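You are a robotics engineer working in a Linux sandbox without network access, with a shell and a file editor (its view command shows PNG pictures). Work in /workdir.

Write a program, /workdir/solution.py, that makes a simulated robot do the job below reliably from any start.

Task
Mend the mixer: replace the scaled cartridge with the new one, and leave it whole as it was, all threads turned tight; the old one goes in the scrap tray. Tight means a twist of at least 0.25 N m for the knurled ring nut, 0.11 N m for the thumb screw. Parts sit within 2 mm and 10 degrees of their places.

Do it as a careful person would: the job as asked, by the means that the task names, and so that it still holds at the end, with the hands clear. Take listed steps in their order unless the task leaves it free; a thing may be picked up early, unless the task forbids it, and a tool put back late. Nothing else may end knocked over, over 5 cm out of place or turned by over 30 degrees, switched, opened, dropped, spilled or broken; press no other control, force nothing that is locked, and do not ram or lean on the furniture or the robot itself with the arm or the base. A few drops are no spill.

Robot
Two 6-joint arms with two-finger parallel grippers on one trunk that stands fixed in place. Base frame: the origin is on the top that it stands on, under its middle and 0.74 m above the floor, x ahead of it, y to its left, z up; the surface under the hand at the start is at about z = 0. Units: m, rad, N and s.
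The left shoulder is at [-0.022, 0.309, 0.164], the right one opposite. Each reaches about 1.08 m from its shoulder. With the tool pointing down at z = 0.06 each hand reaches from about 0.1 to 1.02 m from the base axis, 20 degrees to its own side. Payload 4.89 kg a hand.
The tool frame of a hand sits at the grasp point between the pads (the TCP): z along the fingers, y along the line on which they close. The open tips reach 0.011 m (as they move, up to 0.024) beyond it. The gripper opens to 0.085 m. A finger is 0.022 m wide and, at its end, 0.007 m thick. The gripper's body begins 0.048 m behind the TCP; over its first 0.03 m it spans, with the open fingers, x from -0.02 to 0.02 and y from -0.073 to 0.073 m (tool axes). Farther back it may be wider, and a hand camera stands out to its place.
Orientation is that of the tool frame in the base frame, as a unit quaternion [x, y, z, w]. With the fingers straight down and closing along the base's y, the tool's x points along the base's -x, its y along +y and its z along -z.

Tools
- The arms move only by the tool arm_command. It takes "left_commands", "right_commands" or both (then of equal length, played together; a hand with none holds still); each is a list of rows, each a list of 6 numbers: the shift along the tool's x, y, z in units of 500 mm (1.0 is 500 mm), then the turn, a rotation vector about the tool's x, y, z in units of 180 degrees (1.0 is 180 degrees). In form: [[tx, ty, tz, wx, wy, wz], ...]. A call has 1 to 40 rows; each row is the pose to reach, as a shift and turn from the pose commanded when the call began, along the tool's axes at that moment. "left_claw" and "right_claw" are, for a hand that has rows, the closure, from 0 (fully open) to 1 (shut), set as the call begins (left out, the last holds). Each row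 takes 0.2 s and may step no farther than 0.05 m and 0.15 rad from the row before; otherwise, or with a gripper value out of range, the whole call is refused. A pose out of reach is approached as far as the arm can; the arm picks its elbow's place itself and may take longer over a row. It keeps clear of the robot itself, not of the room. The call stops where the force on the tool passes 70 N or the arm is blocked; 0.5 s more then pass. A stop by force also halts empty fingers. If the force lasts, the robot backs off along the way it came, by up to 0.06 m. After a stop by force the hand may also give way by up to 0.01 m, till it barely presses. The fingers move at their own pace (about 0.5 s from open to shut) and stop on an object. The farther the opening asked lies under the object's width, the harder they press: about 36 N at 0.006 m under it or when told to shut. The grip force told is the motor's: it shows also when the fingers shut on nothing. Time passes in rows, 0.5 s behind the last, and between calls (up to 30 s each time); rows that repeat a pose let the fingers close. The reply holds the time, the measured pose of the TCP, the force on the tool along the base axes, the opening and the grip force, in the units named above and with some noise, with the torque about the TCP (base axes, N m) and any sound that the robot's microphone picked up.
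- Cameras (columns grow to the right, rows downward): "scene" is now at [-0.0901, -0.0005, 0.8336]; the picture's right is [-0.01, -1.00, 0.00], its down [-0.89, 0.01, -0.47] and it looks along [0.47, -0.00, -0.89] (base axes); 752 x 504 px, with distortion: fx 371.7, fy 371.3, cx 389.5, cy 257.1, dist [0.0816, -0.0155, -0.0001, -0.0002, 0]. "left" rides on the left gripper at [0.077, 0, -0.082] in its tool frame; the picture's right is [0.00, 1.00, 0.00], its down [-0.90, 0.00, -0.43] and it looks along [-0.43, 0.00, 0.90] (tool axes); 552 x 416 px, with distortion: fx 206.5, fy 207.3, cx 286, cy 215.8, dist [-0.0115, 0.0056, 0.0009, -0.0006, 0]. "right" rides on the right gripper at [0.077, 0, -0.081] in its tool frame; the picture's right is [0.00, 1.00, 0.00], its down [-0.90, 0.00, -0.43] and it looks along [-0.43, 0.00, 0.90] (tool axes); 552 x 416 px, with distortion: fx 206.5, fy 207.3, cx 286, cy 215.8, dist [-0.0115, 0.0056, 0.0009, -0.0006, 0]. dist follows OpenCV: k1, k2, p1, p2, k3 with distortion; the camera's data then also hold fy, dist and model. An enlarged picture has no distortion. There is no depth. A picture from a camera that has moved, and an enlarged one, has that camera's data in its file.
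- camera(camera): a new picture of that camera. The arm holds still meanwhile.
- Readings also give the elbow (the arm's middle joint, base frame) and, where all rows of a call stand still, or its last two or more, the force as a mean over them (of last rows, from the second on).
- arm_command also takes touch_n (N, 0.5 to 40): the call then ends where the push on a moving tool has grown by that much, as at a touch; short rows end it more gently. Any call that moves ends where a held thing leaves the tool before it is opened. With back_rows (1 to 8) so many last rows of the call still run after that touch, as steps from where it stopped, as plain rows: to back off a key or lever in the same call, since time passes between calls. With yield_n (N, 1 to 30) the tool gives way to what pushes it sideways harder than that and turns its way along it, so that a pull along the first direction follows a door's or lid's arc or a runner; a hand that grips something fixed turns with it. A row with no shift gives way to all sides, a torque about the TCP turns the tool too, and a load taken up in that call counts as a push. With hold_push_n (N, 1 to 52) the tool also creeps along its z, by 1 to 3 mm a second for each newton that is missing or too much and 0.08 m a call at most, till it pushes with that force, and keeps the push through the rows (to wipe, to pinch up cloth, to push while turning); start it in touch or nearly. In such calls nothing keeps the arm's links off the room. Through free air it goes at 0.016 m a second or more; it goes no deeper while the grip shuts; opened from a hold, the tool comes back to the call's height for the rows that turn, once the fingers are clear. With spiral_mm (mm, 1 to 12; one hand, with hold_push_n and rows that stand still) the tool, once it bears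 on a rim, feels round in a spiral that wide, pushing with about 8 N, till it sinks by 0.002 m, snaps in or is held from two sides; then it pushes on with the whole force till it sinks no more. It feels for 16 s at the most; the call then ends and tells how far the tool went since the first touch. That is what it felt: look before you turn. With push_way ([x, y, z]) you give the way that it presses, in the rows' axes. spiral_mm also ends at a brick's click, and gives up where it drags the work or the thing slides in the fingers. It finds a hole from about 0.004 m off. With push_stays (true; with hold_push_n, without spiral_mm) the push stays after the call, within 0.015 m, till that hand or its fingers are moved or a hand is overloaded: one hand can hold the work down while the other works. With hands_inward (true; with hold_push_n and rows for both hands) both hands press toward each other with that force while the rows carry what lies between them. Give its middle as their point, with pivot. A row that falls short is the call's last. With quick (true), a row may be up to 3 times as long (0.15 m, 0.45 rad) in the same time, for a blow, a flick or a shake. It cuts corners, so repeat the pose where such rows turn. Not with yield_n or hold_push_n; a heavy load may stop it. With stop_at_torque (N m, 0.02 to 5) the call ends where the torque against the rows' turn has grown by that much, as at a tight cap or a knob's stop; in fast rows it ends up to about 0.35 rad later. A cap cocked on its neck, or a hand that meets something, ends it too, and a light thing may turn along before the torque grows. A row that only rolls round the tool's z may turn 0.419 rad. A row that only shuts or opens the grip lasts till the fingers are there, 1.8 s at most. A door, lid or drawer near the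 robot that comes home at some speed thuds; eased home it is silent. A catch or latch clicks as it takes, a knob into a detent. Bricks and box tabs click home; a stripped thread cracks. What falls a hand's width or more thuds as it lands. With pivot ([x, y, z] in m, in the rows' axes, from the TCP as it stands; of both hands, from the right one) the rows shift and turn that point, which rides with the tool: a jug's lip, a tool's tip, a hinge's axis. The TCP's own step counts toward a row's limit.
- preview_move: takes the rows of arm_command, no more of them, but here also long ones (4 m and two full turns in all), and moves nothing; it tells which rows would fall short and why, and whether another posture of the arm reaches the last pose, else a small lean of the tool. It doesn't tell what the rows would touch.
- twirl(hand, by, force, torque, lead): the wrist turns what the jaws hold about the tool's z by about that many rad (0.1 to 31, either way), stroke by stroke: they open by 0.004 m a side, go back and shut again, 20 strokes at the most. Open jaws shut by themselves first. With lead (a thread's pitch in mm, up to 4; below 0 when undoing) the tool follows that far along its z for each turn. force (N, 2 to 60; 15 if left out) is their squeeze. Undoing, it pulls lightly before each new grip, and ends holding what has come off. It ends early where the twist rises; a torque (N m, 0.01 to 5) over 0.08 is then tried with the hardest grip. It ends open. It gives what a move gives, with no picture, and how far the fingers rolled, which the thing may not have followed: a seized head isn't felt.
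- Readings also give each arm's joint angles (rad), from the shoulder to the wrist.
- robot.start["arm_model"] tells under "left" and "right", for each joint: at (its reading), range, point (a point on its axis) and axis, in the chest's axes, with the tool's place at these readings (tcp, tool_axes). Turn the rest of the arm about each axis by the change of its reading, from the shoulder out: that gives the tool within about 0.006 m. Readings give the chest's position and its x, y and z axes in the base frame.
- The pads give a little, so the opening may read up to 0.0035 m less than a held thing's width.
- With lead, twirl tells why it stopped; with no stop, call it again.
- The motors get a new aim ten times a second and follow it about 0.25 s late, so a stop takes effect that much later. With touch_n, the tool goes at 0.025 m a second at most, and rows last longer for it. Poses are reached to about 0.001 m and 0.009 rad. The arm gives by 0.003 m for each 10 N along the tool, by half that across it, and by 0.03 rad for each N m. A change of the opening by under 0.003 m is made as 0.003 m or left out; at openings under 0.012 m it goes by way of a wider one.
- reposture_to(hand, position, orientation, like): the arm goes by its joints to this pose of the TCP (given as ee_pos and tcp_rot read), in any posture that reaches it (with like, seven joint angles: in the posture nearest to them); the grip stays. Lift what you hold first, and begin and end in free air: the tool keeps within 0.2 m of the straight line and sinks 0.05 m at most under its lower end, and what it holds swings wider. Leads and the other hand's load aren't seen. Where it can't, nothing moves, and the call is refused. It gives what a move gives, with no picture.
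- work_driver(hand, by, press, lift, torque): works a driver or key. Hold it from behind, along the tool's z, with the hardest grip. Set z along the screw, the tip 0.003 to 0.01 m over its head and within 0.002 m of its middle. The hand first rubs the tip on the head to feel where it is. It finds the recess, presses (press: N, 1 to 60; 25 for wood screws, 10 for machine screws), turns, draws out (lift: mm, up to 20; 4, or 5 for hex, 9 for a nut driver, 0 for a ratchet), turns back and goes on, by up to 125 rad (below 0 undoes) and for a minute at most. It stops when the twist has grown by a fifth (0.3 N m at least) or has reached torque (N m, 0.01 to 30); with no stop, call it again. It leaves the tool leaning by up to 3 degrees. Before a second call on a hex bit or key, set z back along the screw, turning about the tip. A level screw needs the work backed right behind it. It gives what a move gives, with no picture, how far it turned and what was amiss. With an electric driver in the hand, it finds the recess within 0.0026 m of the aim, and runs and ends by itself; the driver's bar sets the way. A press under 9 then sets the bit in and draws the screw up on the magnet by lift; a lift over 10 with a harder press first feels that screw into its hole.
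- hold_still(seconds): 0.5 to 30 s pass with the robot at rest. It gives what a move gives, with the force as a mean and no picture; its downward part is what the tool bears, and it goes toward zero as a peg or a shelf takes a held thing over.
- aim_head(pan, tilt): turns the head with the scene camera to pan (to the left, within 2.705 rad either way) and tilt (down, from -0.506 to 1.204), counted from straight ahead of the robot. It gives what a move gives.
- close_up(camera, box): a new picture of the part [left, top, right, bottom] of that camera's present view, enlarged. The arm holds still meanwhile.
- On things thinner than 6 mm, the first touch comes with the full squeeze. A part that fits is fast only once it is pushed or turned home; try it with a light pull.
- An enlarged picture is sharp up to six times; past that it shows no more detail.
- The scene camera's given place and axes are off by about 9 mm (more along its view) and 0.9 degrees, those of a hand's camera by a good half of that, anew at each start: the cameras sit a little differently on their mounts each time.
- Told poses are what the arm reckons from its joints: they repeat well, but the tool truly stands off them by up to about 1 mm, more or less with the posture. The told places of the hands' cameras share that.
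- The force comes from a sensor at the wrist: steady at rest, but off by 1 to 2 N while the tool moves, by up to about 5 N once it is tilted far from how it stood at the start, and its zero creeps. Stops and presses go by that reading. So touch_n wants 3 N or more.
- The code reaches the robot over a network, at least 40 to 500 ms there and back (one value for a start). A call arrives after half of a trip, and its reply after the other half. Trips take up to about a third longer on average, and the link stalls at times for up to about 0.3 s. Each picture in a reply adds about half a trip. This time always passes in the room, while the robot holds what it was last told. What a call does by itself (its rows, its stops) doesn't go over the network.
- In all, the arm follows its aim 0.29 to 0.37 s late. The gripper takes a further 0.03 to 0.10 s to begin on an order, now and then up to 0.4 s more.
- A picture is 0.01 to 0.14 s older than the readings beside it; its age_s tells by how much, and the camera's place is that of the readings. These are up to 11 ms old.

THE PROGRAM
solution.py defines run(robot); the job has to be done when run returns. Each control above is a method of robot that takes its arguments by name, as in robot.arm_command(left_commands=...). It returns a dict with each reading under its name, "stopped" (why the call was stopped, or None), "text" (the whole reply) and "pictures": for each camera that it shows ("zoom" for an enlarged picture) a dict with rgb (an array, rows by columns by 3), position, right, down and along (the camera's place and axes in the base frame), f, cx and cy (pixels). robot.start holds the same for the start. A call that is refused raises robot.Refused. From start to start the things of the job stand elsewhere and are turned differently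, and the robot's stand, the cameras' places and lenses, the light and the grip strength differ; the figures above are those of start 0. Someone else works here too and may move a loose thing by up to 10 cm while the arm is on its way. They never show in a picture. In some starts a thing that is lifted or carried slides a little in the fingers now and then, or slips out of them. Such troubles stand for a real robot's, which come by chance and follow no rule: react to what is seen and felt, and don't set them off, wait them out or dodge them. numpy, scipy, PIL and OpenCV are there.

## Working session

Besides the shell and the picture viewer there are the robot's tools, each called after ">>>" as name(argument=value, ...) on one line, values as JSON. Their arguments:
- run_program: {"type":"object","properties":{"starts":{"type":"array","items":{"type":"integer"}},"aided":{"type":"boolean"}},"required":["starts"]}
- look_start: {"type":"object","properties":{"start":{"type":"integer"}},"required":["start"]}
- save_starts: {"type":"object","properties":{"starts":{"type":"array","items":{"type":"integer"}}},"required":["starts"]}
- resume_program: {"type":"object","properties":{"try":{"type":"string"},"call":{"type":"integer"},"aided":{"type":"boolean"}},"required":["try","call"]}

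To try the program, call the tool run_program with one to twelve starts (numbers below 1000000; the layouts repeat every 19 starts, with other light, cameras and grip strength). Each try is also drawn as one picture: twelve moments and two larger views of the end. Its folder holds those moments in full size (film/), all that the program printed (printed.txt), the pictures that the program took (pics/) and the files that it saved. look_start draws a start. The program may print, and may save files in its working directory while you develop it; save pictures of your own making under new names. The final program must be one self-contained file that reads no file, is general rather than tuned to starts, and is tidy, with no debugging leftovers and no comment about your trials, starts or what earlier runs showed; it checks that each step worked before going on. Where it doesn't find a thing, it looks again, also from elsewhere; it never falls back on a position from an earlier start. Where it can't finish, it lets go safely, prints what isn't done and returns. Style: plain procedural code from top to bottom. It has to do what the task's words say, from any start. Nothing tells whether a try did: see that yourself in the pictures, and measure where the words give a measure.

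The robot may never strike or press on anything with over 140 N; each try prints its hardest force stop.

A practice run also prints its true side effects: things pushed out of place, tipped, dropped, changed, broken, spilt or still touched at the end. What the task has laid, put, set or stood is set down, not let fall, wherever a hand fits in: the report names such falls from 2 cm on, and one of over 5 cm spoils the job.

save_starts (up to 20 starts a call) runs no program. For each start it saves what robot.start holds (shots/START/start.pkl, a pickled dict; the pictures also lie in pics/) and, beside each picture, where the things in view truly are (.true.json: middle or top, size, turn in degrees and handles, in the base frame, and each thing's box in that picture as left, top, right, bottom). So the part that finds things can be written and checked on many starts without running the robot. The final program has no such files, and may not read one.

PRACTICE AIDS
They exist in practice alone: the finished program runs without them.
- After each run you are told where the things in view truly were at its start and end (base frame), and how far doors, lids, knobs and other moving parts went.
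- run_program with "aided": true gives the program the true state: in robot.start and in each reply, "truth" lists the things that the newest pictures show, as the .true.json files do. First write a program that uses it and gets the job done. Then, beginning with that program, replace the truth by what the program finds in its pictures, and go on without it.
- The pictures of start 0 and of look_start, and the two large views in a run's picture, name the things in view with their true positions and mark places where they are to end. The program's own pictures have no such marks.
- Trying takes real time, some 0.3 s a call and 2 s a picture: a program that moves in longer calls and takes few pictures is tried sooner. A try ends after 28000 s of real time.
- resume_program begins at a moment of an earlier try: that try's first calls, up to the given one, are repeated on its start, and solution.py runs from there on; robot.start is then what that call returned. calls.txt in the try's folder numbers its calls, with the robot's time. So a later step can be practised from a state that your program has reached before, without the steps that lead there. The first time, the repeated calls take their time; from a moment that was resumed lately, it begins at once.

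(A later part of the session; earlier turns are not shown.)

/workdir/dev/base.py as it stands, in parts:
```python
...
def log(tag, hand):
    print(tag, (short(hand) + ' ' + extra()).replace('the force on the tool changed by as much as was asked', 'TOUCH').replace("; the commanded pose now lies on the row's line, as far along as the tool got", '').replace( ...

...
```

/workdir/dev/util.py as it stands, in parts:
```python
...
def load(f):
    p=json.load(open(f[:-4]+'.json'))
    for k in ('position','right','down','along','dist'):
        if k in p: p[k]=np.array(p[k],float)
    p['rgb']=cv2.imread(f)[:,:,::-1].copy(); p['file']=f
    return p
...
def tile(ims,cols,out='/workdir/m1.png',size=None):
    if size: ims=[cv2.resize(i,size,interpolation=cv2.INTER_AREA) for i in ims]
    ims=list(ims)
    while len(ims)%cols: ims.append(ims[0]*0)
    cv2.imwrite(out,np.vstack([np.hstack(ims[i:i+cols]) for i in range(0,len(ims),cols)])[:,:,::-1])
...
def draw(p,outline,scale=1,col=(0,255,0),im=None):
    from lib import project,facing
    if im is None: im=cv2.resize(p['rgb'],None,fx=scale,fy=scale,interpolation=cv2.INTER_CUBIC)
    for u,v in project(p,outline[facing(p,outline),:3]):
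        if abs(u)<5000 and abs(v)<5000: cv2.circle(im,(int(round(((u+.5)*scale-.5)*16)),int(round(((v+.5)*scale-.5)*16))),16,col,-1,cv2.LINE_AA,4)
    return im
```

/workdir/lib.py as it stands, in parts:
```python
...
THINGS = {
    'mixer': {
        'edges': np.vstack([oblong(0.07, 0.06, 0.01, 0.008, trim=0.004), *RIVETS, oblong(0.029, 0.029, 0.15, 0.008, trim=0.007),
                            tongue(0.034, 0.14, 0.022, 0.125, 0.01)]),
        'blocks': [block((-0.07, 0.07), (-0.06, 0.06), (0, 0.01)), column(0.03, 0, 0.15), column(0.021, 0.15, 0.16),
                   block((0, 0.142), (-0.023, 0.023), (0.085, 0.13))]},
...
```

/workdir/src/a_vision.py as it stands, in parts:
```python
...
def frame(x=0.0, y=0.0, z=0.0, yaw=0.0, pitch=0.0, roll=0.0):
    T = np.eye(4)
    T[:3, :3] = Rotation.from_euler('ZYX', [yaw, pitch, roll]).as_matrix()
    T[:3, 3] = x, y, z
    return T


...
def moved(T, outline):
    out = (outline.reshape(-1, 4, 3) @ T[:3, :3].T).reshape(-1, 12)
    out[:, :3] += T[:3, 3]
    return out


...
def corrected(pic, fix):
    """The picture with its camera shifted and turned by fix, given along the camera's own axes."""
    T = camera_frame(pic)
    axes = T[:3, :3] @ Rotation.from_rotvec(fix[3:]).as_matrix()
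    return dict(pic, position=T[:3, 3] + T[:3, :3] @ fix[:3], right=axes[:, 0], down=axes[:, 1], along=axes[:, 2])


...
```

```bash
cd /workdir; ls runs/024_start0; cut -c1-230 runs/024_start0/trace.txt | sed "s/the force on the tool changed by as much as was asked/TOUCH/" | awk 'NR<=400' | head -210
```

```text
calls.txt
data.pkl
film
film.png
pics
printed.txt
solution.py
trace.txt
  #1 t=5.9 arm Rn=26 p=[-260.8 -826.4  399.5] y=-143.3 F=[0.9, -0.2, 0.0] Tz=-0.01 w=0.0853 g=0.1  right joints allow a turn about the tool's z of: [2.967, -2.967]
  #2 t=10.5 arm n=20 p=[519.1 516.9 400. ] y=28.5 F=[-0.2, 0.1, 0.0] Tz=0.0 w=0.0853 g=0.2  left joints allow a turn about the tool's z of: [2.967, -2.967]
  #3 t=11.6 aim pan=0.0 tilt=1.15 p=[519.3 516.8 400. ] y=28.5 F=[-0.1, -0.1, -0.2] Tz=0.0 w=0.0853 g=0.1  
  #4 camera camera=scene {'new cartridge': ([0.233, -0.302, 0.042], -6.0, 0, [0.0, 0.084]), 'mixer lever': ([0.245, -0.09, 0.188], -90.0, 0, [0.175, 0.2]), 'chrome shroud': ([0.245, -0.13, 0.161], -90.0, 0, [0.15, 0.171]), 'thumb 
   -> search (0.4585, <[ 248. -128.    0.] yaw 90.0 tilt 0.0>) 
   -> search (0.6284, <[ 520.  -166.7    0. ] yaw -8.0 tilt 0.0>) 
spot scrap tray
   -> search (0.8709, <[262. 156.   0.] yaw -90.0 tilt 0.0>) 
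   -> spot True <[262. 156.   0.] yaw -90.0 tilt 0.0>
spot new cartridge
   -> search (0.4077, <[ 240. -298.    0.] yaw -0.0 tilt 0.0>) 
   -> spot True <[ 240. -298.    0.] yaw -0.0 tilt 0.0>
align_camera left
  #5 t=22.2 arm n=26 claw=0.0 p=[ 249.1 -127.9  338.6] y=80.2 F=[1.1, 0.4, 0.1] Tz=0.0 w=0.0853 g=0.1  left joints allow a turn about the tool's z of: [5.411, -0.524]
  #6 camera camera=left {'new cartridge': ([0.233, -0.302, 0.042], -6.0, 0, [0.0, 0.084]), 'mixer lever': ([0.245, -0.09, 0.188], -90.0, 0, [0.175, 0.2]), 'chrome shroud': ([0.245, -0.13, 0.161], -90.0, 0, [0.15, 0.171]), 'thumb s
   -> search (0.4559, <[ 244. -138.    0.] yaw 90.0 tilt 0.0>) 
  #7 t=24.1 arm n=5 p=[ 244.6 -138.1  274.8] y=78.6 F=[0.6, 0.7, 0.4] Tz=0.0 w=0.0853 g=0.0  left joints allow a turn about the tool's z of: [5.411, -0.524]
  #8 close_up camera=left box=[176, 118, 397, 284] {'new cartridge': ([0.233, -0.302, 0.042], -6.0, 0, [0.0, 0.084]), 'mixer lever': ([0.245, -0.09, 0.188], -90.0, 0, [0.175, 0.2]), 'chrome shroud': ([0.245, -0.13, 0.161], -90.0, 
   -> search (0.2201, <[ 244. -139.    0.] yaw 90.0 tilt 0.0>) 
  #9 t=27.7 arm n=14 p=[ 244.3 -138.   275. ] y=-12.5 F=[0.0, 0.6, 0.3] Tz=-0.01 w=0.0853 g=0.1  left joints allow a turn about the tool's z of: [3.84, -2.094]
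  #10 close_up camera=left box=[175, 118, 396, 284] {'new cartridge': ([0.233, -0.302, 0.042], -6.0, 0, [0.0, 0.084]), 'mixer lever': ([0.245, -0.09, 0.188], -90.0, 0, [0.175, 0.2]), 'chrome shroud': ([0.245, -0.13, 0.161], -90.0,
   -> search (0.2056, <[ 242. -130.    0.] yaw 90.0 tilt 0.0>) 
  #11 t=31.4 arm n=14 p=[ 243.7 -137.8  275.1] y=-104.3 F=[0.8, 1.2, -0.8] Tz=-0.01 w=0.0853 g=0.0  left joints allow a turn about the tool's z of: [2.269, -3.84]
  #12 close_up camera=left box=[176, 118, 396, 284] {'new cartridge': ([0.233, -0.302, 0.042], -6.0, 0, [0.0, 0.084]), 'mixer lever': ([0.245, -0.09, 0.188], -90.0, 0, [0.175, 0.2]), 'chrome shroud': ([0.245, -0.13, 0.161], -90.0,
   -> search (0.2439, <[ 245. -125.    0.] yaw 90.0 tilt 0.0>) 
  #13 t=35.1 arm n=14 p=[ 243.9 -137.8  275.4] y=163.8 F=[-0.8, 1.0, 0.0] Tz=-0.01 w=0.0853 g=0.0  left joints allow a turn about the tool's z of: [0.524, -5.411]
  #14 close_up camera=left box=[175, 118, 395, 283] {'new cartridge': ([0.233, -0.302, 0.042], -6.0, 0, [0.0, 0.084]), 'mixer lever': ([0.245, -0.09, 0.188], -90.0, 0, [0.175, 0.2]), 'chrome shroud': ([0.245, -0.13, 0.161], -90.0,
   -> search (0.2124, <[ 249. -132.    0.] yaw 90.0 tilt 0.0>) 
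   -> fit ([ 0.0001  0.0013  0.0128 -0.0094  0.0025 -0.0011  0.2437 -0.1293  1.5633], 0.6662) 
   -> align_camera <[ 243.7 -129.3    0. ] yaw 89.6 tilt 0.0> 
feel_axis
  #15 t=38.4 arm n=12 claw=0.6 p=[ 244.1 -129.8  255.9] y=-128.6 F=[0.0, 1.0, 0.0] Tz=0.0 w=0.0344 g=0.1  left joints allow a turn about the tool's z of: [1.745, -4.189]
  #16 t=40.8 arm touch_n=4 n=9 p=[ 244.  -128.6  226.7] y=-128.0 F=[-0.5, 1.0, -0.8] Tz=0.0 w=0.0344 g=0.0  left joints allow a turn about the tool's z of: [1.745, -4.189]
  #17 t=42.1 arm n=2 claw=1.0 p=[ 244.8 -129.5  227.2] y=-128.2 F=[2.1, -1.1, 0.1] Tz=-0.03 w=0.0208 g=35.8  left joints allow a turn about the tool's z of: [1.745, -4.189]
  #18 t=43.1 arm n=2 p=[ 244.9 -129.6  227.2] y=-128.2 F=[0.4, 0.0, -0.5] Tz=0.02 w=0.0208 g=35.8  left joints allow a turn about the tool's z of: [1.745, -4.189]
  #19 t=44.4 arm n=2 claw=0.6 p=[ 244.9 -129.8  227.3] y=-128.0 F=[-0.5, -0.2, -1.2] Tz=0.0 w=0.0344 g=0.1  left joints allow a turn about the tool's z of: [1.745, -4.189]
  #20 t=45.8 arm n=4 p=[ 244.8 -129.7  227. ] y=141.6 F=[-0.4, 1.2, -0.8] Tz=-0.01 w=0.0344 g=0.1  left joints allow a turn about the tool's z of: [0.175, -5.76]
  #21 t=47.1 arm touch_n=4 n=3 p=[ 243.9 -129.4  227.1] y=141.8 F=[0.0, 0.9, -1.0] Tz=0.0 w=0.0344 g=0.0  left joints allow a turn about the tool's z of: [0.175, -5.76]
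  #22 t=48.3 arm n=2 claw=1.0 p=[ 243.9 -129.4  227.2] y=141.7 F=[0.4, 0.8, -0.3] Tz=-0.01 w=0.0208 g=35.3  left joints allow a turn about the tool's z of: [0.175, -5.76]
  #23 t=49.6 arm n=2 claw=0.6 p=[ 243.9 -129.4  226. ] y=141.7 F=[0.1, 1.2, -0.6] Tz=0.01 w=0.0344 g=0.1  left joints allow a turn about the tool's z of: [0.175, -5.76]
   -> feel_axis None <[ 244.6 -130.     0. ] yaw 89.6 tilt 0.0>
unscrew thumb screw
  #24 t=50.8 arm touch_n=4 n=3 p=[ 244.  -129.4  227.3] y=141.7 F=[-0.3, 0.9, -0.4] Tz=0.0 w=0.0344 g=0.1  left joints allow a turn about the tool's z of: [0.175, -5.76]
  #25 t=52.1 arm n=2 claw=1.0 p=[ 244.2 -129.6  227.4] y=141.7 F=[-2.5, 0.2, -0.3] Tz=-0.03 w=0.0208 g=35.8  left joints allow a turn about the tool's z of: [0.175, -5.76]
  #26 t=55.9 arm n=16 p=[ 244.3 -129.7  228. ] y=102.2 F=[0.3, 0.2, -1.3] Tz=0.01 w=0.0208 g=35.9  left joints allow a turn about the tool's z of: [5.76, -0.175]
  #27 t=57.2 arm n=2 claw=0.6 p=[ 244.2 -129.7  228. ] y=102.2 F=[1.1, 0.7, -1.3] Tz=-0.01 w=0.0344 g=0.1  left joints allow a turn about the tool's z of: [5.76, -0.175]
  #28 t=60.6 arm n=14 p=[ 244.  -129.9  227.8] y=141.4 F=[0.2, 0.4, -0.8] Tz=0.0 w=0.0344 g=0.1  left joints allow a turn about the tool's z of: [0.175, -5.76]
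  #29 t=61.9 arm n=2 claw=1.0 p=[ 244.  -129.8  228. ] y=141.4 F=[1.2, 0.1, 0.8] Tz=-0.02 w=0.0208 g=36.3  left joints allow a turn about the tool's z of: [0.175, -5.76]
  #30 t=65.7 arm n=16 p=[ 244.4 -129.7  228.8] y=102.3 F=[-1.0, 0.5, -0.6] Tz=0.01 w=0.0208 g=35.6  left joints allow a turn about the tool's z of: [5.76, -0.175]
  #31 t=67.0 arm n=2 claw=0.6 p=[ 244.4 -129.7  228.8] y=102.3 F=[-0.7, 0.4, -1.4] Tz=-0.01 w=0.0344 g=0.1  left joints allow a turn about the tool's z of: [5.76, -0.175]
  #32 t=70.4 arm n=14 p=[ 244.2 -130.1  228.7] y=141.5 F=[-0.4, 1.0, -0.7] Tz=-0.01 w=0.0344 g=0.1  left joints allow a turn about the tool's z of: [0.175, -5.76]
  #33 t=71.7 arm n=2 claw=1.0 p=[ 244.2 -130.   228.8] y=141.5 F=[0.0, 1.5, -0.1] Tz=-0.02 w=0.0208 g=35.5  left joints allow a turn about the tool's z of: [0.175, -5.76]
  #34 t=75.5 arm n=16 p=[ 244.5 -129.9  229.3] y=102.1 F=[-0.8, 1.2, -0.3] Tz=0.0 w=0.0208 g=36.3  left joints allow a turn about the tool's z of: [5.76, -0.175]
  #35 t=76.8 arm n=2 claw=0.6 p=[ 244.5 -129.9  229.3] y=102.1 F=[-0.2, 1.0, -0.5] Tz=-0.02 w=0.0344 g=0.1  left joints allow a turn about the tool's z of: [5.76, -0.175]
  #36 t=80.2 arm n=14 p=[ 244.3 -130.1  229.2] y=141.3 F=[0.8, 1.0, -0.5] Tz=0.0 w=0.0344 g=0.0  left joints allow a turn about the tool's z of: [0.175, -5.76]
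  #37 t=81.5 arm n=2 claw=1.0 p=[ 244.3 -130.1  229.3] y=141.4 F=[1.2, 0.9, -0.3] Tz=-0.01 w=0.0204 g=36.0  left joints allow a turn about the tool's z of: [0.175, -5.76]
  #38 t=85.4 arm n=16 p=[ 244.5 -129.9  230.1] y=102.3 F=[0.8, 0.9, -1.2] Tz=0.0 w=0.0204 g=35.6  left joints allow a turn about the tool's z of: [5.76, -0.175]
  #39 t=86.8 arm n=4 p=[ 244.5 -129.9  230.1] y=102.2 F=[1.2, 0.3, -10.0] Tz=0.01 w=0.0204 g=35.8  left joints allow a turn about the tool's z of: [5.76, -0.175]
  #40 t=87.7 arm n=1 p=[ 244.5 -129.9  230.1] y=102.2 F=[0.3, 1.4, -1.2] Tz=0.0 w=0.0204 g=36.0  left joints allow a turn about the tool's z of: [5.76, -0.175]
  #41 t=89.3 arm n=2 claw=0.6 p=[ 244.5 -129.9  230. ] y=102.2 F=[1.3, 0.8, -1.2] Tz=-0.01 w=0.0344 g=0.0  left joints allow a turn about the tool's z of: [5.76, -0.175]
  #42 t=92.8 arm n=14 p=[ 244.3 -130.1  229.9] y=141.3 F=[0.1, 1.4, -0.3] Tz=-0.01 w=0.0344 g=0.1  left joints allow a turn about the tool's z of: [0.175, -5.76]
  #43 t=94.0 arm n=2 claw=1.0 p=[ 244.4 -130.   230.1] y=141.4 F=[0.4, 1.6, 0.4] Tz=-0.02 w=0.0208 g=36.0  left joints allow a turn about the tool's z of: [0.175, -5.76]
  #44 t=97.9 arm n=16 p=[ 244.4 -130.   230.4] y=102.3 F=[0.4, 1.1, -0.5] Tz=-0.01 w=0.0208 g=35.8  left joints allow a turn about the tool's z of: [5.76, -0.175]
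  #45 t=99.3 arm n=4 p=[ 244.4 -130.   233.2] y=102.3 F=[0.0, 1.1, -0.4] Tz=-0.01 w=0.0208 g=35.9  left joints allow a turn about the tool's z of: [5.76, -0.175]
  #46 t=100.8 arm touch_n=3 n=4 p=[ 244.4 -130.1  230.4] y=102.3 F=[0.3, 1.2, 0.0] Tz=-0.01 w=0.0208 g=36.0 stopped in row 4 (left hand): TOUCH; the commanded pose now lies on the ro
  #47 t=102.0 arm n=2 claw=0.6 p=[ 244.4 -130.1  230.4] y=102.3 F=[0.0, 0.6, 0.0] Tz=-0.01 w=0.0344 g=0.0  left joints allow a turn about the tool's z of: [5.76, -0.175]
  #48 t=103.1 arm n=2 p=[ 244.3 -129.9  250.5] y=102.3 F=[0.2, 0.3, -1.2] Tz=-0.02 w=0.0344 g=0.1  left joints allow a turn about the tool's z of: [5.76, -0.175]
take_from_mixer lever
  #49 t=108.3 arm n=23 claw=0.247 p=[ 244.5 -130.3  250.1] y=-74.2 F=[0.5, 1.2, -0.3] Tz=-0.02 w=0.0645 g=0.1  left joints allow a turn about the tool's z of: [2.618, -3.316]
  #50 t=109.8 arm n=4 claw=0.247 p=[ 245.  -129.5  241.2] y=-90.8 F=[0.0, 0.5, -0.5] Tz=0.01 w=0.0645 g=0.1  left joints allow a turn about the tool's z of: [2.443, -3.491]
  #51 t=112.7 arm touch_n=4 n=11 p=[ 244.7 -130.3  201.5] y=-90.3 F=[0.2, 1.2, 0.8] Tz=0.0 w=0.0645 g=0.2  left joints allow a turn about the tool's z of: [2.443, -3.491]
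  #52 t=114.5 arm n=2 claw=1.0 p=[ 244.7 -130.4  201.7] y=-90.3 F=[-0.1, 1.0, 3.2] Tz=0.0 w=0.0441 g=35.2  left joints allow a turn about the tool's z of: [2.443, -3.491]
  #53 t=116.0 arm touch_n=40 n=4 p=[ 244.6 -130.7  213. ] y=-90.3 F=[0.7, 0.5, -2.1] Tz=-0.02 w=0.0441 g=36.1  left joints allow a turn about the tool's z of: [2.443, -3.491]
  #54 t=117.2 arm n=3 p=[ 244.3 -130.1  238.3] y=-90.3 F=[0.5, 0.4, -2.4] Tz=-0.02 w=0.0441 g=35.7  left joints allow a turn about the tool's z of: [2.443, -3.491]
free_place left lever
  #55 preview every row is in reach
   -> free_place <[  80. -160.    0.] yaw 105.3 tilt 0.0> 
set_down left lever
  #56 t=120.4 arm n=11 p=[  80.1 -160.4   71.3] y=-74.7 F=[0.3, 1.1, -2.5] Tz=-0.02 w=0.0441 g=35.9  left joints allow a turn about the tool's z of: [2.967, -2.967]
measure_in_hand
  #57 close_up camera=left box=[85, 56, 485, 358] {'new cartridge': ([0.233, -0.302, 0.042], -6.0, 0, [0.0, 0.084]), 'mixer lever': ([0.07, -0.122, 0.056], -75.0, 2, [0.041, 0.071]), 'chrome shroud': ([0.245, -0.13, 0.161], -90.0,
   -> fit ([ 0.     -0.0001  0.0013 -0.0433  0.    ], 0.6802) 
   -> fit ([-0.0008 -0.      0.0022 -0.0548 -0.    ], 0.6625) 
   -> measure_in_hand True <[-0.1 -0.1 28. ] yaw -179.9 tilt 2.2> world <[  80.2 -160.5   43.3] yaw 105.2 tilt 2.1>
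  #58 t=124.3 arm touch_n=4 n=17 p=[  80.7 -160.9   26.8] y=-74.2 F=[0.5, 0.8, -0.3] Tz=-0.01 w=0.0441 g=35.5 stopped in row 16 (left hand): TOUCH; the commanded pose now lies on the
  #59 t=125.6 arm n=2 claw=0.247 p=[  80.7 -160.9   26.7] y=-74.2 F=[0.5, 0.5, -0.7] Tz=0.0 w=0.0645 g=0.1  left joints allow a turn about the tool's z of: [2.967, -2.967]
  #60 t=127.0 arm n=4 p=[  81.5 -162.1   72.1] y=-74.2 F=[0.0, 1.1, -0.4] Tz=-0.02 w=0.0645 g=0.1  left joints allow a turn about the tool's z of: [2.967, -2.967]
take_from_mixer shroud
  #61 t=129.9 arm n=11 claw=0.106 p=[ 244.1 -131.   213.7] y=-58.0 F=[-0.2, 0.7, -0.1] Tz=-0.01 w=0.0764 g=0.0  left joints allow a turn about the tool's z of: [2.967, -2.967]
  #62 t=132.7 arm touch_n=4 n=11 p=[ 245.2 -129.4  175.5] y=-57.5 F=[0.1, 0.3, 0.5] Tz=0.0 w=0.0764 g=0.0  left joints allow a turn about the tool's z of: [2.967, -2.967]
  #63 t=134.4 arm n=2 claw=1.0 p=[ 244.6 -130.2  175.5] y=-57.5 F=[-3.8, 1.0, 2.8] Tz=0.05 w=0.0571 g=35.6  left joints allow a turn about the tool's z of: [2.967, -2.967]
  #64 t=135.4 arm n=2 p=[ 244.6 -130.2  175.5] y=-57.4 F=[-0.5, 0.7, 2.4] Tz=0.07 w=0.0571 g=36.4  left joints allow a turn about the tool's z of: [2.967, -2.967]
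  #65 t=136.9 arm touch_n=40 n=4 p=[ 244.6 -130.   186.7] y=-57.5 F=[-0.1, 1.2, -1.1] Tz=-0.02 w=0.0571 g=35.8  left joints allow a turn about the tool's z of: [2.967, -2.967] | heard: pop
  #66 t=138.5 arm n=5 p=[ 243.4 -129.9  236.6] y=-57.5 F=[0.3, 0.2, -1.4] Tz=-0.03 w=0.0571 g=35.4  left joints allow a turn about the tool's z of: [2.967, -2.967]
free_place left shroud
  #67 preview every row is in reach
   -> free_place <[ 80. 110.   0.] yaw 86.3 tilt 0.0> 
set_down left shroud
  #68 t=142.4 arm n=14 p=[ 81.3 110.6  70.6] y=-60.7 F=[0.5, 0.3, -0.9] Tz=0.0 w=0.0571 g=35.6  left joints allow a turn about the tool's z of: [2.967, -2.967]
measure_in_hand
  #69 close_up camera=left box=[156, 170, 414, 365] {'new cartridge': ([0.233, -0.302, 0.042], -6.0, 0, [0.0, 0.084]), 'mixer lever': ([0.07, -0.122, 0.013], -74.0, 0, [0.0, 0.025]), 'chrome shroud': ([0.082, 0.11, 0.056], -93.0, 
   -> fit ([-0.0001 -0.0001  0.0011 -0.0006  0.    ], 0.8463) 
   -> fit ([-0.0002 -0.0001  0.0012 -0.0033  0.    ], 0.8512) 
   -> measure_in_hand True <[-0.1 -0.1 26.7] yaw -147.0 tilt 0.4> world <[ 81.3 110.4  43.9] yaw 86.3 tilt 0.5>
  #70 t=146.3 arm touch_n=4 n=17 p=[ 79.7 108.9  25.6] y=-60.7 F=[-0.2, 0.7, 0.9] Tz=-0.01 w=0.0571 g=35.6 stopped in row 16 (left hand): TOUCH; the commanded pose now lies on the ro
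  #71 t=147.6 arm n=2 claw=0.106 p=[ 79.7 108.9  25.6] y=-60.7 F=[0.4, 0.8, 0.8] Tz=-0.01 w=0.0764 g=0.1  left joints allow a turn about the tool's z of: [2.967, -2.967]
  #72 t=149.0 arm n=4 p=[ 79.7 109.   70.8] y=-60.6 F=[0.1, 0.8, -1.0] Tz=-0.01 w=0.0764 g=0.2  left joints allow a turn about the tool's z of: [2.967, -2.967]
take_from_mixer ring nut
unscrew ring nut
  #73 t=155.3 arm n=28 claw=0.224 p=[ 243.4 -131.1  210.1] y=141.4 F=[0.1, 1.3, 0.3] Tz=-0.01 w=0.0664 g=0.1  left joints allow a turn about the tool's z of: [0.175, -5.76]
  #74 t=157.9 arm touch_n=4 n=10 p=[ 244.9 -129.9  175.8] y=141.4 F=[0.1, 0.0, -0.4] Tz=-0.01 w=0.0659 g=0.0  left joints allow a turn about the tool's z of: [0.175, -5.76]
  #75 t=159.2 arm n=2 claw=1.0 p=[ 244.3 -130.1  176.3] y=141.4 F=[-0.6, 0.1, 2.6] Tz=-0.07 w=0.0504 g=35.8  left joints allow a turn about the tool's z of: [0.175, -5.76]
  #76 t=163.1 arm n=16 p=[ 244.7 -130.1  177.4] y=102.7 F=[0.4, 0.3, 1.6] Tz=0.03 w=0.0504 g=35.4  left joints allow a turn about the tool's z of: [5.76, -0.175]
  #77 t=164.3 arm n=2 claw=0.224 p=[ 244.6 -129.8  176.3] y=102.2 F=[-0.4, 1.1, 0.0] Tz=-0.01 w=0.0659 g=0.1  left joints allow a turn about the tool's z of: [5.76, -0.175]
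  #78 t=167.8 arm n=14 p=[ 245.3 -130.2  176.4] y=141.2 F=[-0.3, -0.6, -0.1] Tz=0.0 w=0.0659 g=0.0  left joints allow a turn about the tool's z of: [0.175, -5.76]
  #79 t=169.6 arm n=2 claw=1.0 p=[ 245.1 -130.4  176.6] y=141.4 F=[0.0, -5.1, -0.3] Tz=-0.04 w=0.0508 g=35.5  left joints allow a turn about the tool's z of: [0.175, -5.76]
  #80 t=173.5 arm n=16 p=[ 244.7 -130.4  177.9] y=102.5 F=[0.1, -3.1, -0.9] Tz=-0.07 w=0.0508 g=35.7  left joints allow a turn about the tool's z of: [5.76, -0.175]
  #81 t=174.7 arm n=2 claw=0.224 p=[ 244.5 -129.4  178. ] y=102.5 F=[-0.2, 1.0, -0.7] Tz=-0.02 w=0.0664 g=0.0  left joints allow a turn about the tool's z of: [5.76, -0.175]
  #82 t=178.2 arm n=14 p=[ 244.6 -129.6  177.8] y=141.0 F=[0.0, 0.1, -0.6] Tz=-0.01 w=0.0664 g=0.0  left joints allow a turn about the tool's z of: [0.175, -5.76]
  #83 t=180.0 arm n=2 claw=1.0 p=[ 244.6 -130.2  178.4] y=141.5 F=[0.3, 0.6, -0.2] Tz=0.02 w=0.0508 g=35.2  left joints allow a turn about the tool's z of: [0.175, -5.76]
  #84 t=183.9 arm n=16 p=[ 244.6 -130.   179.7] y=102.3 F=[0.0, 0.7, -0.5] Tz=-0.03 w=0.0508 g=35.6  left joints allow a turn about the tool's z of: [5.76, -0.175]
  #85 t=185.3 arm n=4 p=[ 244.6 -130.   179.7] y=102.3 F=[0.2, 0.2, -9.6] Tz=-0.01 w=0.0508 g=35.3  left joints allow a turn about the tool's z of: [5.76, -0.175]
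  #86 t=186.2 arm n=1 p=[ 244.6 -130.   179.7] y=102.3 F=[-0.5, 1.4, -1.5] Tz=-0.01 w=0.0508 g=35.7  left joints allow a turn about the tool's z of: [5.76, -0.175]
  #87 t=187.4 arm n=2 claw=0.224 p=[ 244.5 -130.   179.7] y=102.3 F=[-0.4, 0.6, -0.3] Tz=-0.02 w=0.0659 g=0.0  left joints allow a turn about the tool's z of: [5.76, -0.175]
  #88 t=190.8 arm n=14 p=[ 245.  -130.1  179.2] y=141.3 F=[0.6, 1.1, -0.5] Tz=-0.01 w=0.0659 g=0.0  left joints allow a turn about the tool's z of: [0.175, -5.76]
  #89 t=192.7 arm n=2 claw=1.0 p=[ 244.9 -130.3  179.4] y=141.3 F=[0.9, -2.6, -0.6] Tz=0.0 w=0.05 g=35.9  left joints allow a turn about the tool's z of: [0.175, -5.76]
  #90 t=196.5 arm n=16 p=[ 244.8 -130.1  180. ] y=102.2 F=[-0.7, 0.7, -0.7] Tz=-0.01 w=0.05 g=35.9  left joints allow a turn about the tool's z of: [5.76, -0.175]
  #91 t=198.0 arm n=4 p=[ 244.6 -130.2  182.3] y=102.1 F=[-0.1, 0.6, -2.1] Tz=-0.01 w=0.05 g=35.6  left joints allow a turn about the tool's z of: [5.76, -0.175]
  #92 t=199.5 arm touch_n=40 n=4 p=[ 244.9 -130.4  194.5] y=102.1 F=[0.3, 0.1, -1.9] Tz=-0.03 w=0.05 g=36.2  left joints allow a turn about the tool's z of: [5.76, -0.175]
  #93 t=201.1 arm n=5 p=[ 244.4 -129.8  242.6] y=102.1 F=[0.2, 0.5, -1.6] Tz=-0.02 w=0.05 g=35.3  left joints allow a turn about the tool's z of: [5.76, -0.175]
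free_place left ring nut
  #94 preview every row is in reach
   -> free_place <[440. 170.   0.] yaw -28.7 tilt 0.0> 
set_down left ring nut
  #95 t=206.5 arm n=22 p=[439.5 170.5  68.3] y=-15.9 F=[-0.6, 0.2, -1.0] Tz=-0.01 w=0.05 g=35.4  left joints allow a turn about the tool's z of: [2.967, -2.967]
measure_in_hand
  #96 close_up camera=left box=[159, 170, 411, 360] {'new cartridge': ([0.233, -0.302, 0.042], -6.0, 0, [0.0, 0.084]), 'mixer lever': ([0.07, -0.122, 0.013], -74.0, 0, [0.0, 0.025]), 'knurled ring nut': ([0.44, 0.171, 0.051], -5.0
   -> fit ([ 0.0005  0.0004  0.0024 -0.0139  0.    ], 0.9667) 
   -> fit ([ 0.0004  0.0004  0.0026 -0.0172  0.    ], 0.9568) 
   -> measure_in_hand True <[ 0.1  0.4 25.2] yaw 12.5 tilt 0.7> world <[439.6 170.8  43.1] yaw -28.4 tilt 1.1>
  #97 t=210.5 arm touch_n=4 n=17 p=[440.7 169.5  24.1] y=-16.3 F=[-0.3, 0.5, -0.3] Tz=-0.01 w=0.05 g=35.4 stopped in row 16 (left hand): TOUCH; the commanded pose now lies on the row
  #98 t=211.7 arm n=2 claw=0.224 p=[440.8 169.5  24.1] y=-16.3 F=[-0.3, 0.0, -0.2] Tz=-0.01 w=0.0664 g=0.0  left joints allow a turn about the tool's z of: [2.967, -2.967]
  #99 t=213.2 arm n=4 p=[440.8 169.6  69.3] y=-16.3 F=[0.3, 0.3, -0.4] Tz=-0.03 w=0.0664 g=0.0  left joints allow a turn about the tool's z of: [2.967, -2.967]
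take_from_mixer old cartridge
  #100 t=217.6 arm n=19 claw=0.412 p=[ 245.5 -131.   227.9] y=-58.0 F=[0.5, 0.5, 0.0] Tz=0.0 w=0.0504 g=0.2  left joints allow a turn about the tool's z of: [2.967, -2.967]
  #101 t=220.5 arm touch_n=4 n=11 p=[ 244.3 -130.   188.7] y=-58.0 F=[0.4, -0.5, -0.6] Tz=-0.01 w=0.0504 g=0.1  left joints allow a turn about the tool's z of: [2.967, -2.967]
  #102 t=222.3 arm n=2 claw=1.0 p=[ 244.2 -130.1  188.8] y=-58.2 F=[-0.6, 0.2, -0.3] Tz=-0.01 w=0.0256 g=35.3  left joints allow a turn about the tool's z of: [2.967, -2.967]
  #103 t=223.8 arm touch_n=40 n=4 p=[ 244.2 -130.1  201. ] y=-58.2 F=[-0.1, 0.4, -1.7] Tz=-0.02 w=0.0256 g=35.8  left joints allow a turn about the tool's z of: [2.967, -2.967]
  #104 t=225.4 arm n=5 p=[ 244.2 -130.   250.5] y=-58.2 F=[0.1, 0.7, -1.3] Tz=-0.03 w=0.0256 g=35.8  left joints allow a turn about the tool's z of: [2.967, -2.967]
  #105 preview every row is in reach
set_down left old cartridge
  #106 t=229.5 arm n=17 p=[258.3 155.4 127.3] y=-28.1 F=[0.5, 1.1, -0.1] Tz=-0.01 w=0.0256 g=35.5  left joints allow a turn about the tool's z of: [2.967, -2.967]
measure_in_hand
  #107 close_up camera=left box=[179, 160, 390, 319] {'new cartridge': ([0.233, -0.302, 0.042], -6.0, 0, [0.0, 0.084]), 'mixer lever': ([0.07, -0.122, 0.013], -74.0, 0, [0.0, 0.025]), 'knurled ring nut': ([0.441, 0.17, 0.007], -5.
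   -> fit ([-0.0005  0.      0.002  -0.0139 -0.0141], 0.5092) 
   -> fit ([-0.0028  0.0002  0.0049  0.0078 -0.0064], 0.5986) 
   -> measure_in_hand True <[-1.9  0.2 82.7] yaw -147.4 tilt 0.8> world <[260.1 154.8  44.6] yaw 119.2 tilt 0.8>
  #108 t=234.1 arm touch_n=4 n=17 p=[255.5 155.3  82. ] y=-28.2 F=[0.3, 0.4, -0.4] Tz=0.0 w=0.0256 g=35.6 stopped in row 17 (left hand): TOUCH; the commanded pose now lies on the row
  #109 t=235.4 arm n=2 claw=0.412 p=[255.5 155.3  81.9] y=-28.2 F=[0.4, 0.6, -0.8] Tz=0.01 w=0.0504 g=0.0  left joints allow a turn about the tool's z of: [2.967, -2.967]
  #110 t=236.8 arm n=4 p=[254.9 156.4 126.5] y=-28.1 F=[0.0, 0.5, -1.0] Tz=-0.02 w=0.0504 g=0.0  left joints allow a turn about the tool's z of: [2.967, -2.967]
take_from_table left new cartridge
  #111 preview every row is in reach
  #112 t=242.3 arm n=24 claw=0.412 p=[ 237.6 -300.1  123.3] y=-57.7 F=[0.0, 0.5, 0.4] Tz=0.0 w=0.0504 g=0.2  left joints allow a turn about the tool's z of: [3.142, -2.793]
measure left new cartridge
  #113 close_up camera=left box=[171, 123, 396, 293] {'new cartridge': ([0.233, -0.302, 0.042], -6.0, 0, [0.0, 0.084]), 'mixer lever': ([0.07, -0.122, 0.013], -74.0, 0, [0.0, 0.025]), 'chrome shroud': ([0.08, 0.109, 0.011], -93.0,
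   -> search (0.4903, <[ 231.7 -301.3    0. ] yaw 76.0 tilt 0.0>) 
   -> fit ([ 0.     -0.0001 -0.0001  0.0362], 0.6829) 
   -> measure True <[ 231.9 -301.3   -0.1] yaw 168.1 tilt 0.0>
  #114 preview every row is in reach
  #115 t=243.9 arm n=3 claw=0.412 p=[ 231.5 -300.8  122.6] y=-57.8 F=[-0.2, 0.5, 0.7] Tz=-0.02 w=0.0504 g=0.1  left joints allow a turn about the tool's z of: [3.142, -2.793]
measure left new cartridge
  #116 close_up camera=left box=[172, 126, 396, 296] {'new cartridge': ([0.233, -0.302, 0.042], -6.0, 0, [0.0, 0.084]), 'mixer lever': ([0.07, -0.122, 0.013], -74.0, 0, [0.0, 0.025]), 'chrome shroud': ([0.08, 0.109, 0.011], -93.0,
   -> search (0.4889, <[ 231.9 -301.3    0. ] yaw 86.0 tilt 0.0>) 
   -> fit ([ 0.0001 -0.     -0.0001 -0.0097], 0.6645) 
   -> measure True <[ 231.9 -301.2   -0.1] yaw 175.4 tilt 0.0>
  #117 preview every row is in reach
  #118 t=247.4 arm touch_n=4 n=12 p=[ 232.  -301.3   77.5] y=-57.8 F=[-0.2, 0.7, 0.0] Tz=-0.01 w=0.0504 g=0.1  left joints allow a turn about the tool's z of: [3.142, -2.793]
  #119 t=249.0 arm n=2 claw=1.0 p=[ 231.9 -301.3   77.7] y=-57.8 F=[-0.1, 0.4, 0.9] Tz=-0.01 w=0.0256 g=36.1  left joints allow a turn about the tool's z of: [3.142, -2.793]
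  #120 t=250.3 arm n=3 p=[ 232.  -301.3  102.6] y=-57.8 F=[0.2, 1.2, -2.0] Tz=-0.03 w=0.0256 g=35.8  left joints allow a turn about the tool's z of: [3.142, -2.793]
   -> take_from_table True 
slide_on new cartridge
  #121 t=254.5 arm n=18 p=[ 245.4 -130.2  257.9] y=-143.8 F=[-0.5, 0.6, -0.1] Tz=-0.02 w=0.0256 g=35.1  left joints allow a turn about the tool's z of: [1.571, -4.538]
measure_in_hand
  #122 close_up camera=left box=[179, 160, 390, 319] {'new cartridge': ([0.245, -0.131, 0.222], -92.0, 0, [0.18, 0.264]), 'mixer lever': ([0.07, -0.122, 0.013], -74.0, 0, [0.0, 0.025]), 'chrome shroud': ([0.08, 0.109, 0.011], -93.
   -> fit ([-0.0043 -0.0001  0.0033  0.0318 -0.0053], 0.6101) 
   -> fit ([-0.0067 -0.0002  0.0059  0.0166  0.0079], 0.6211) 
   -> measure_in_hand True <[-5.3 -0.2 83.7] yaw 126.3 tilt 1.2> world <[ 240.6 -132.8  174.2] yaw 89.9 tilt 1.1>
  #123 t=258.3 arm touch_n=4 n=40 p=[ 250.3 -126.9  235.4] y=-144.4 F=[-0.9, 1.0, -0.8] Tz=-0.01 w=0.0256 g=36.1 stopped in row 15 (left hand): TOUCH; the commanded pose now lies on 
  #124 t=260.2 arm hold_push_n=8 n=6 p=[ 250.3 -127.1  233.8] y=-144.4 F=[-2.4, 1.8, 6.8] Tz=-0.01 w=0.0256 g=35.8  left joints allow a turn about the tool's z of: [1.396, -4.538]
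  #125 t=267.2 arm hold_push_n=8 spiral_mm=4 n=2 p=[ 245.6 -126.3  221.9] y=-143.3 F=[-1.1, 0.9, -0.5] Tz=0.0 w=0.0256 g=36.1 stopped in row 2 (left hand): it sank and bears again, or is held from two sides; the commanded pose is 
  #126 t=269.0 arm hold_push_n=8 n=6 p=[ 245.5 -126.8  207.6] y=-143.4 F=[-0.9, 3.6, 0.6] Tz=-0.01 w=0.0256 g=36.2  left joints allow a turn about the tool's z of: [1.571, -4.538]
  #127 t=270.9 arm hold_push_n=8 n=6 p=[ 245.2 -126.8  195.2] y=-143.4 F=[0.2, 4.1, 0.8] Tz=-0.02 w=0.0256 g=35.8  left joints allow a turn about the tool's z of: [1.571, -4.538]
  #128 t=272.7 arm hold_push_n=15 n=6 p=[ 245.4 -128.1  188.7] y=-143.5 F=[-1.4, 4.3, 13.6] Tz=-0.04 w=0.0256 g=35.3  left joints allow a turn about the tool's z of: [1.571, -4.538]
  #129 t=274.4 arm n=2 claw=0.412 p=[ 245.4 -128.1  188.7] y=-143.4 F=[-0.5, 0.3, 0.0] Tz=-0.02 w=0.0504 g=0.1  left joints allow a turn about the tool's z of: [1.571, -4.538]
check_seated new cartridge
  #130 t=275.8 arm n=4 claw=0.412 p=[ 245.1 -129.5  226.5] y=-143.4 F=[-0.1, 0.9, -1.3] Tz=-0.03 w=0.0504 g=0.0  left joints allow a turn about the tool's z of: [1.571, -4.538]
  SETBACK in check_seated the left hand cannot reach where it should go
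```

View /workdir/runs/024_start0/film.png

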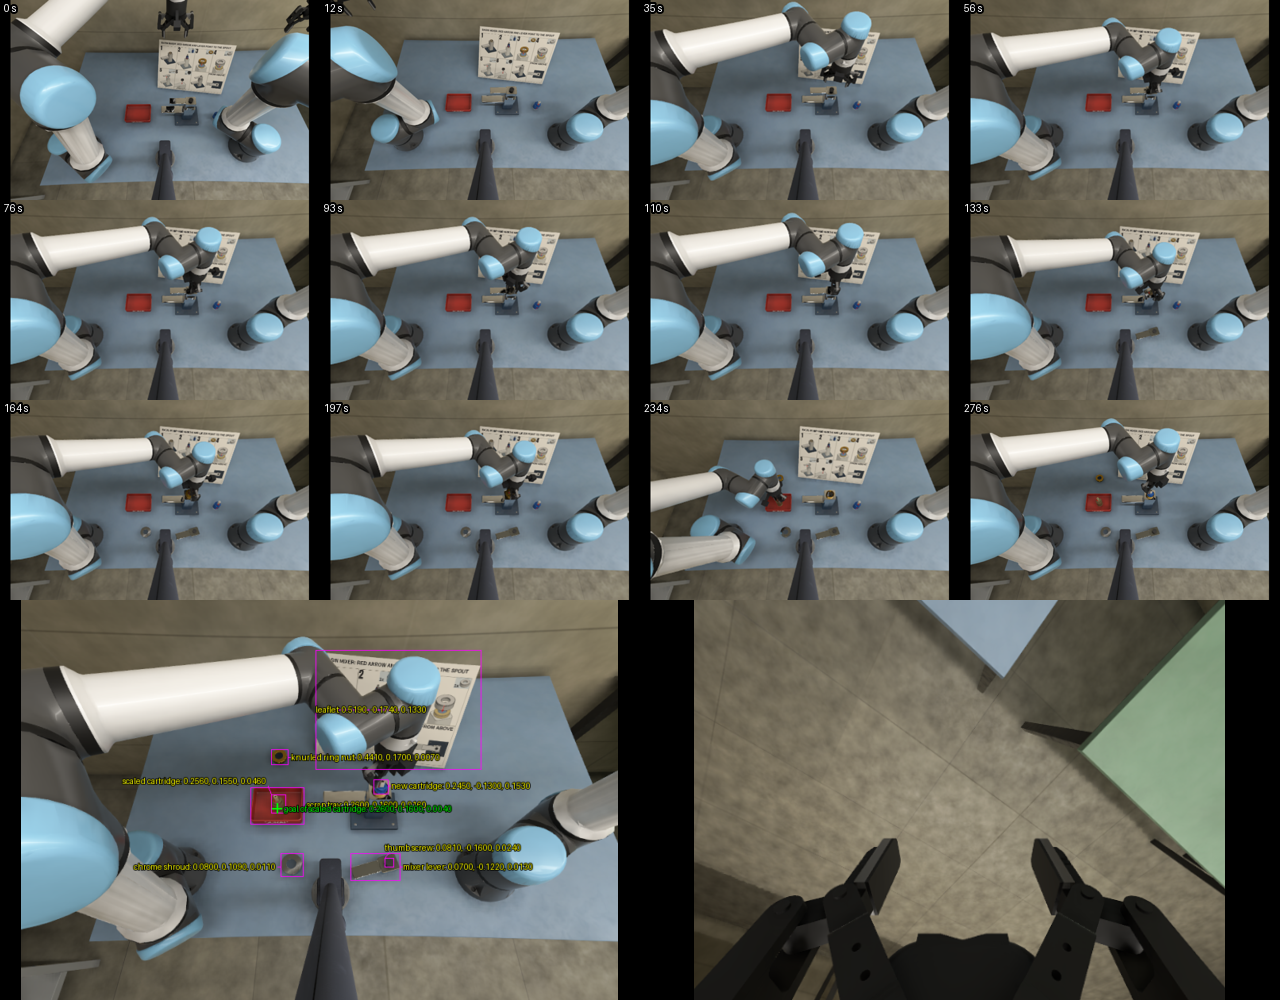

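```bash
cd /workdir && cat >> dev/util.py <<'EOF'
import pickle
def recs(run):
    """pictures of a traced run, corrected, with the trace's records"""
    from lib import corrected
    d=sorted(glob.glob(f'/workdir/runs/{run}*'))[0]
    D=pickle.load(open(d+'/data.pkl','rb'))
    F=[f for f in sorted(glob.glob(d+'/pics/*.png')) if not f.split('/')[-1].startswith('000')]
    assert len(F)==len(D),(len(F),len(D))
    for r,f in zip(D,F):
        p=load(f); r['raw']=p; r['pic']=corrected(p,r['fixes'].get(r['camera'],np.zeros(6)))
        r['true']={t['name']:t for t in r['truth'] or []}
    return D
EOF
ls runs/024_start0/pics | head -50 | tr '\n' ' '; cat > t6.py <<'EOF'
import sys,time; sys.path.insert(0,'dev')
from util import *; from lib import *
np.set_printoptions(precision=4,suppress=True,linewidth=160)
D={r['n']:r for r in recs('024')}
ims=[]
for n in (113,116,122,107):
    r=D[n]; t=r['true']['new cartridge' if n>107 else 'scaled cartridge']
    T=frame(*t['centre'][:2],t['foot_top_z'][0],math.radians(t['yaw']+180))
    print(t)
    ims.append(draw(r['pic'],moved(T,THINGS['new cartridge']['edges']),2)[:,200:900])
tile(ims,2)
EOF
python3 t6.py
```

```text
000_left.json 000_left.png 000_right.json 000_right.png 000_scene.json 000_scene.png 006_scene.json 006_scene.png 009_left.json 009_left.png 011_zoom.json 011_zoom.png 014_zoom.json 014_zoom.png 016_zoom.json 016_zoom.png 019_zoom.json 019_zoom.png 075_zoom.json 075_zoom.png 090_zoom.json 090_zoom.png 122_zoom.json 122_zoom.png 135_zoom.json 135_zoom.png 142_zoom.json 142_zoom.png 145_zoom.json 145_zoom.png 152_zoom.json 152_zoom.png {'name': 'new cartridge', 'centre': [0.233, -0.302, 0.042], 'size': [0.035, 0.035, 0.084], 'yaw': -6.0, 'tilt': 0, 'foot_top_z': [0.0, 0.084]}
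{'name': 'new cartridge', 'centre': [0.233, -0.302, 0.042], 'size': [0.035, 0.035, 0.084], 'yaw': -6.0, 'tilt': 0, 'foot_top_z': [0.0, 0.084]}
{'name': 'new cartridge', 'centre': [0.245, -0.131, 0.222], 'size': [0.035, 0.035, 0.084], 'yaw': -92.0, 'tilt': 0, 'foot_top_z': [0.18, 0.264]}
{'name': 'scaled cartridge', 'centre': [0.259, 0.156, 0.091], 'size': [0.035, 0.035, 0.084], 'yaw': -60.0, 'tilt': 0, 'foot_top_z': [0.049, 0.134]}
```

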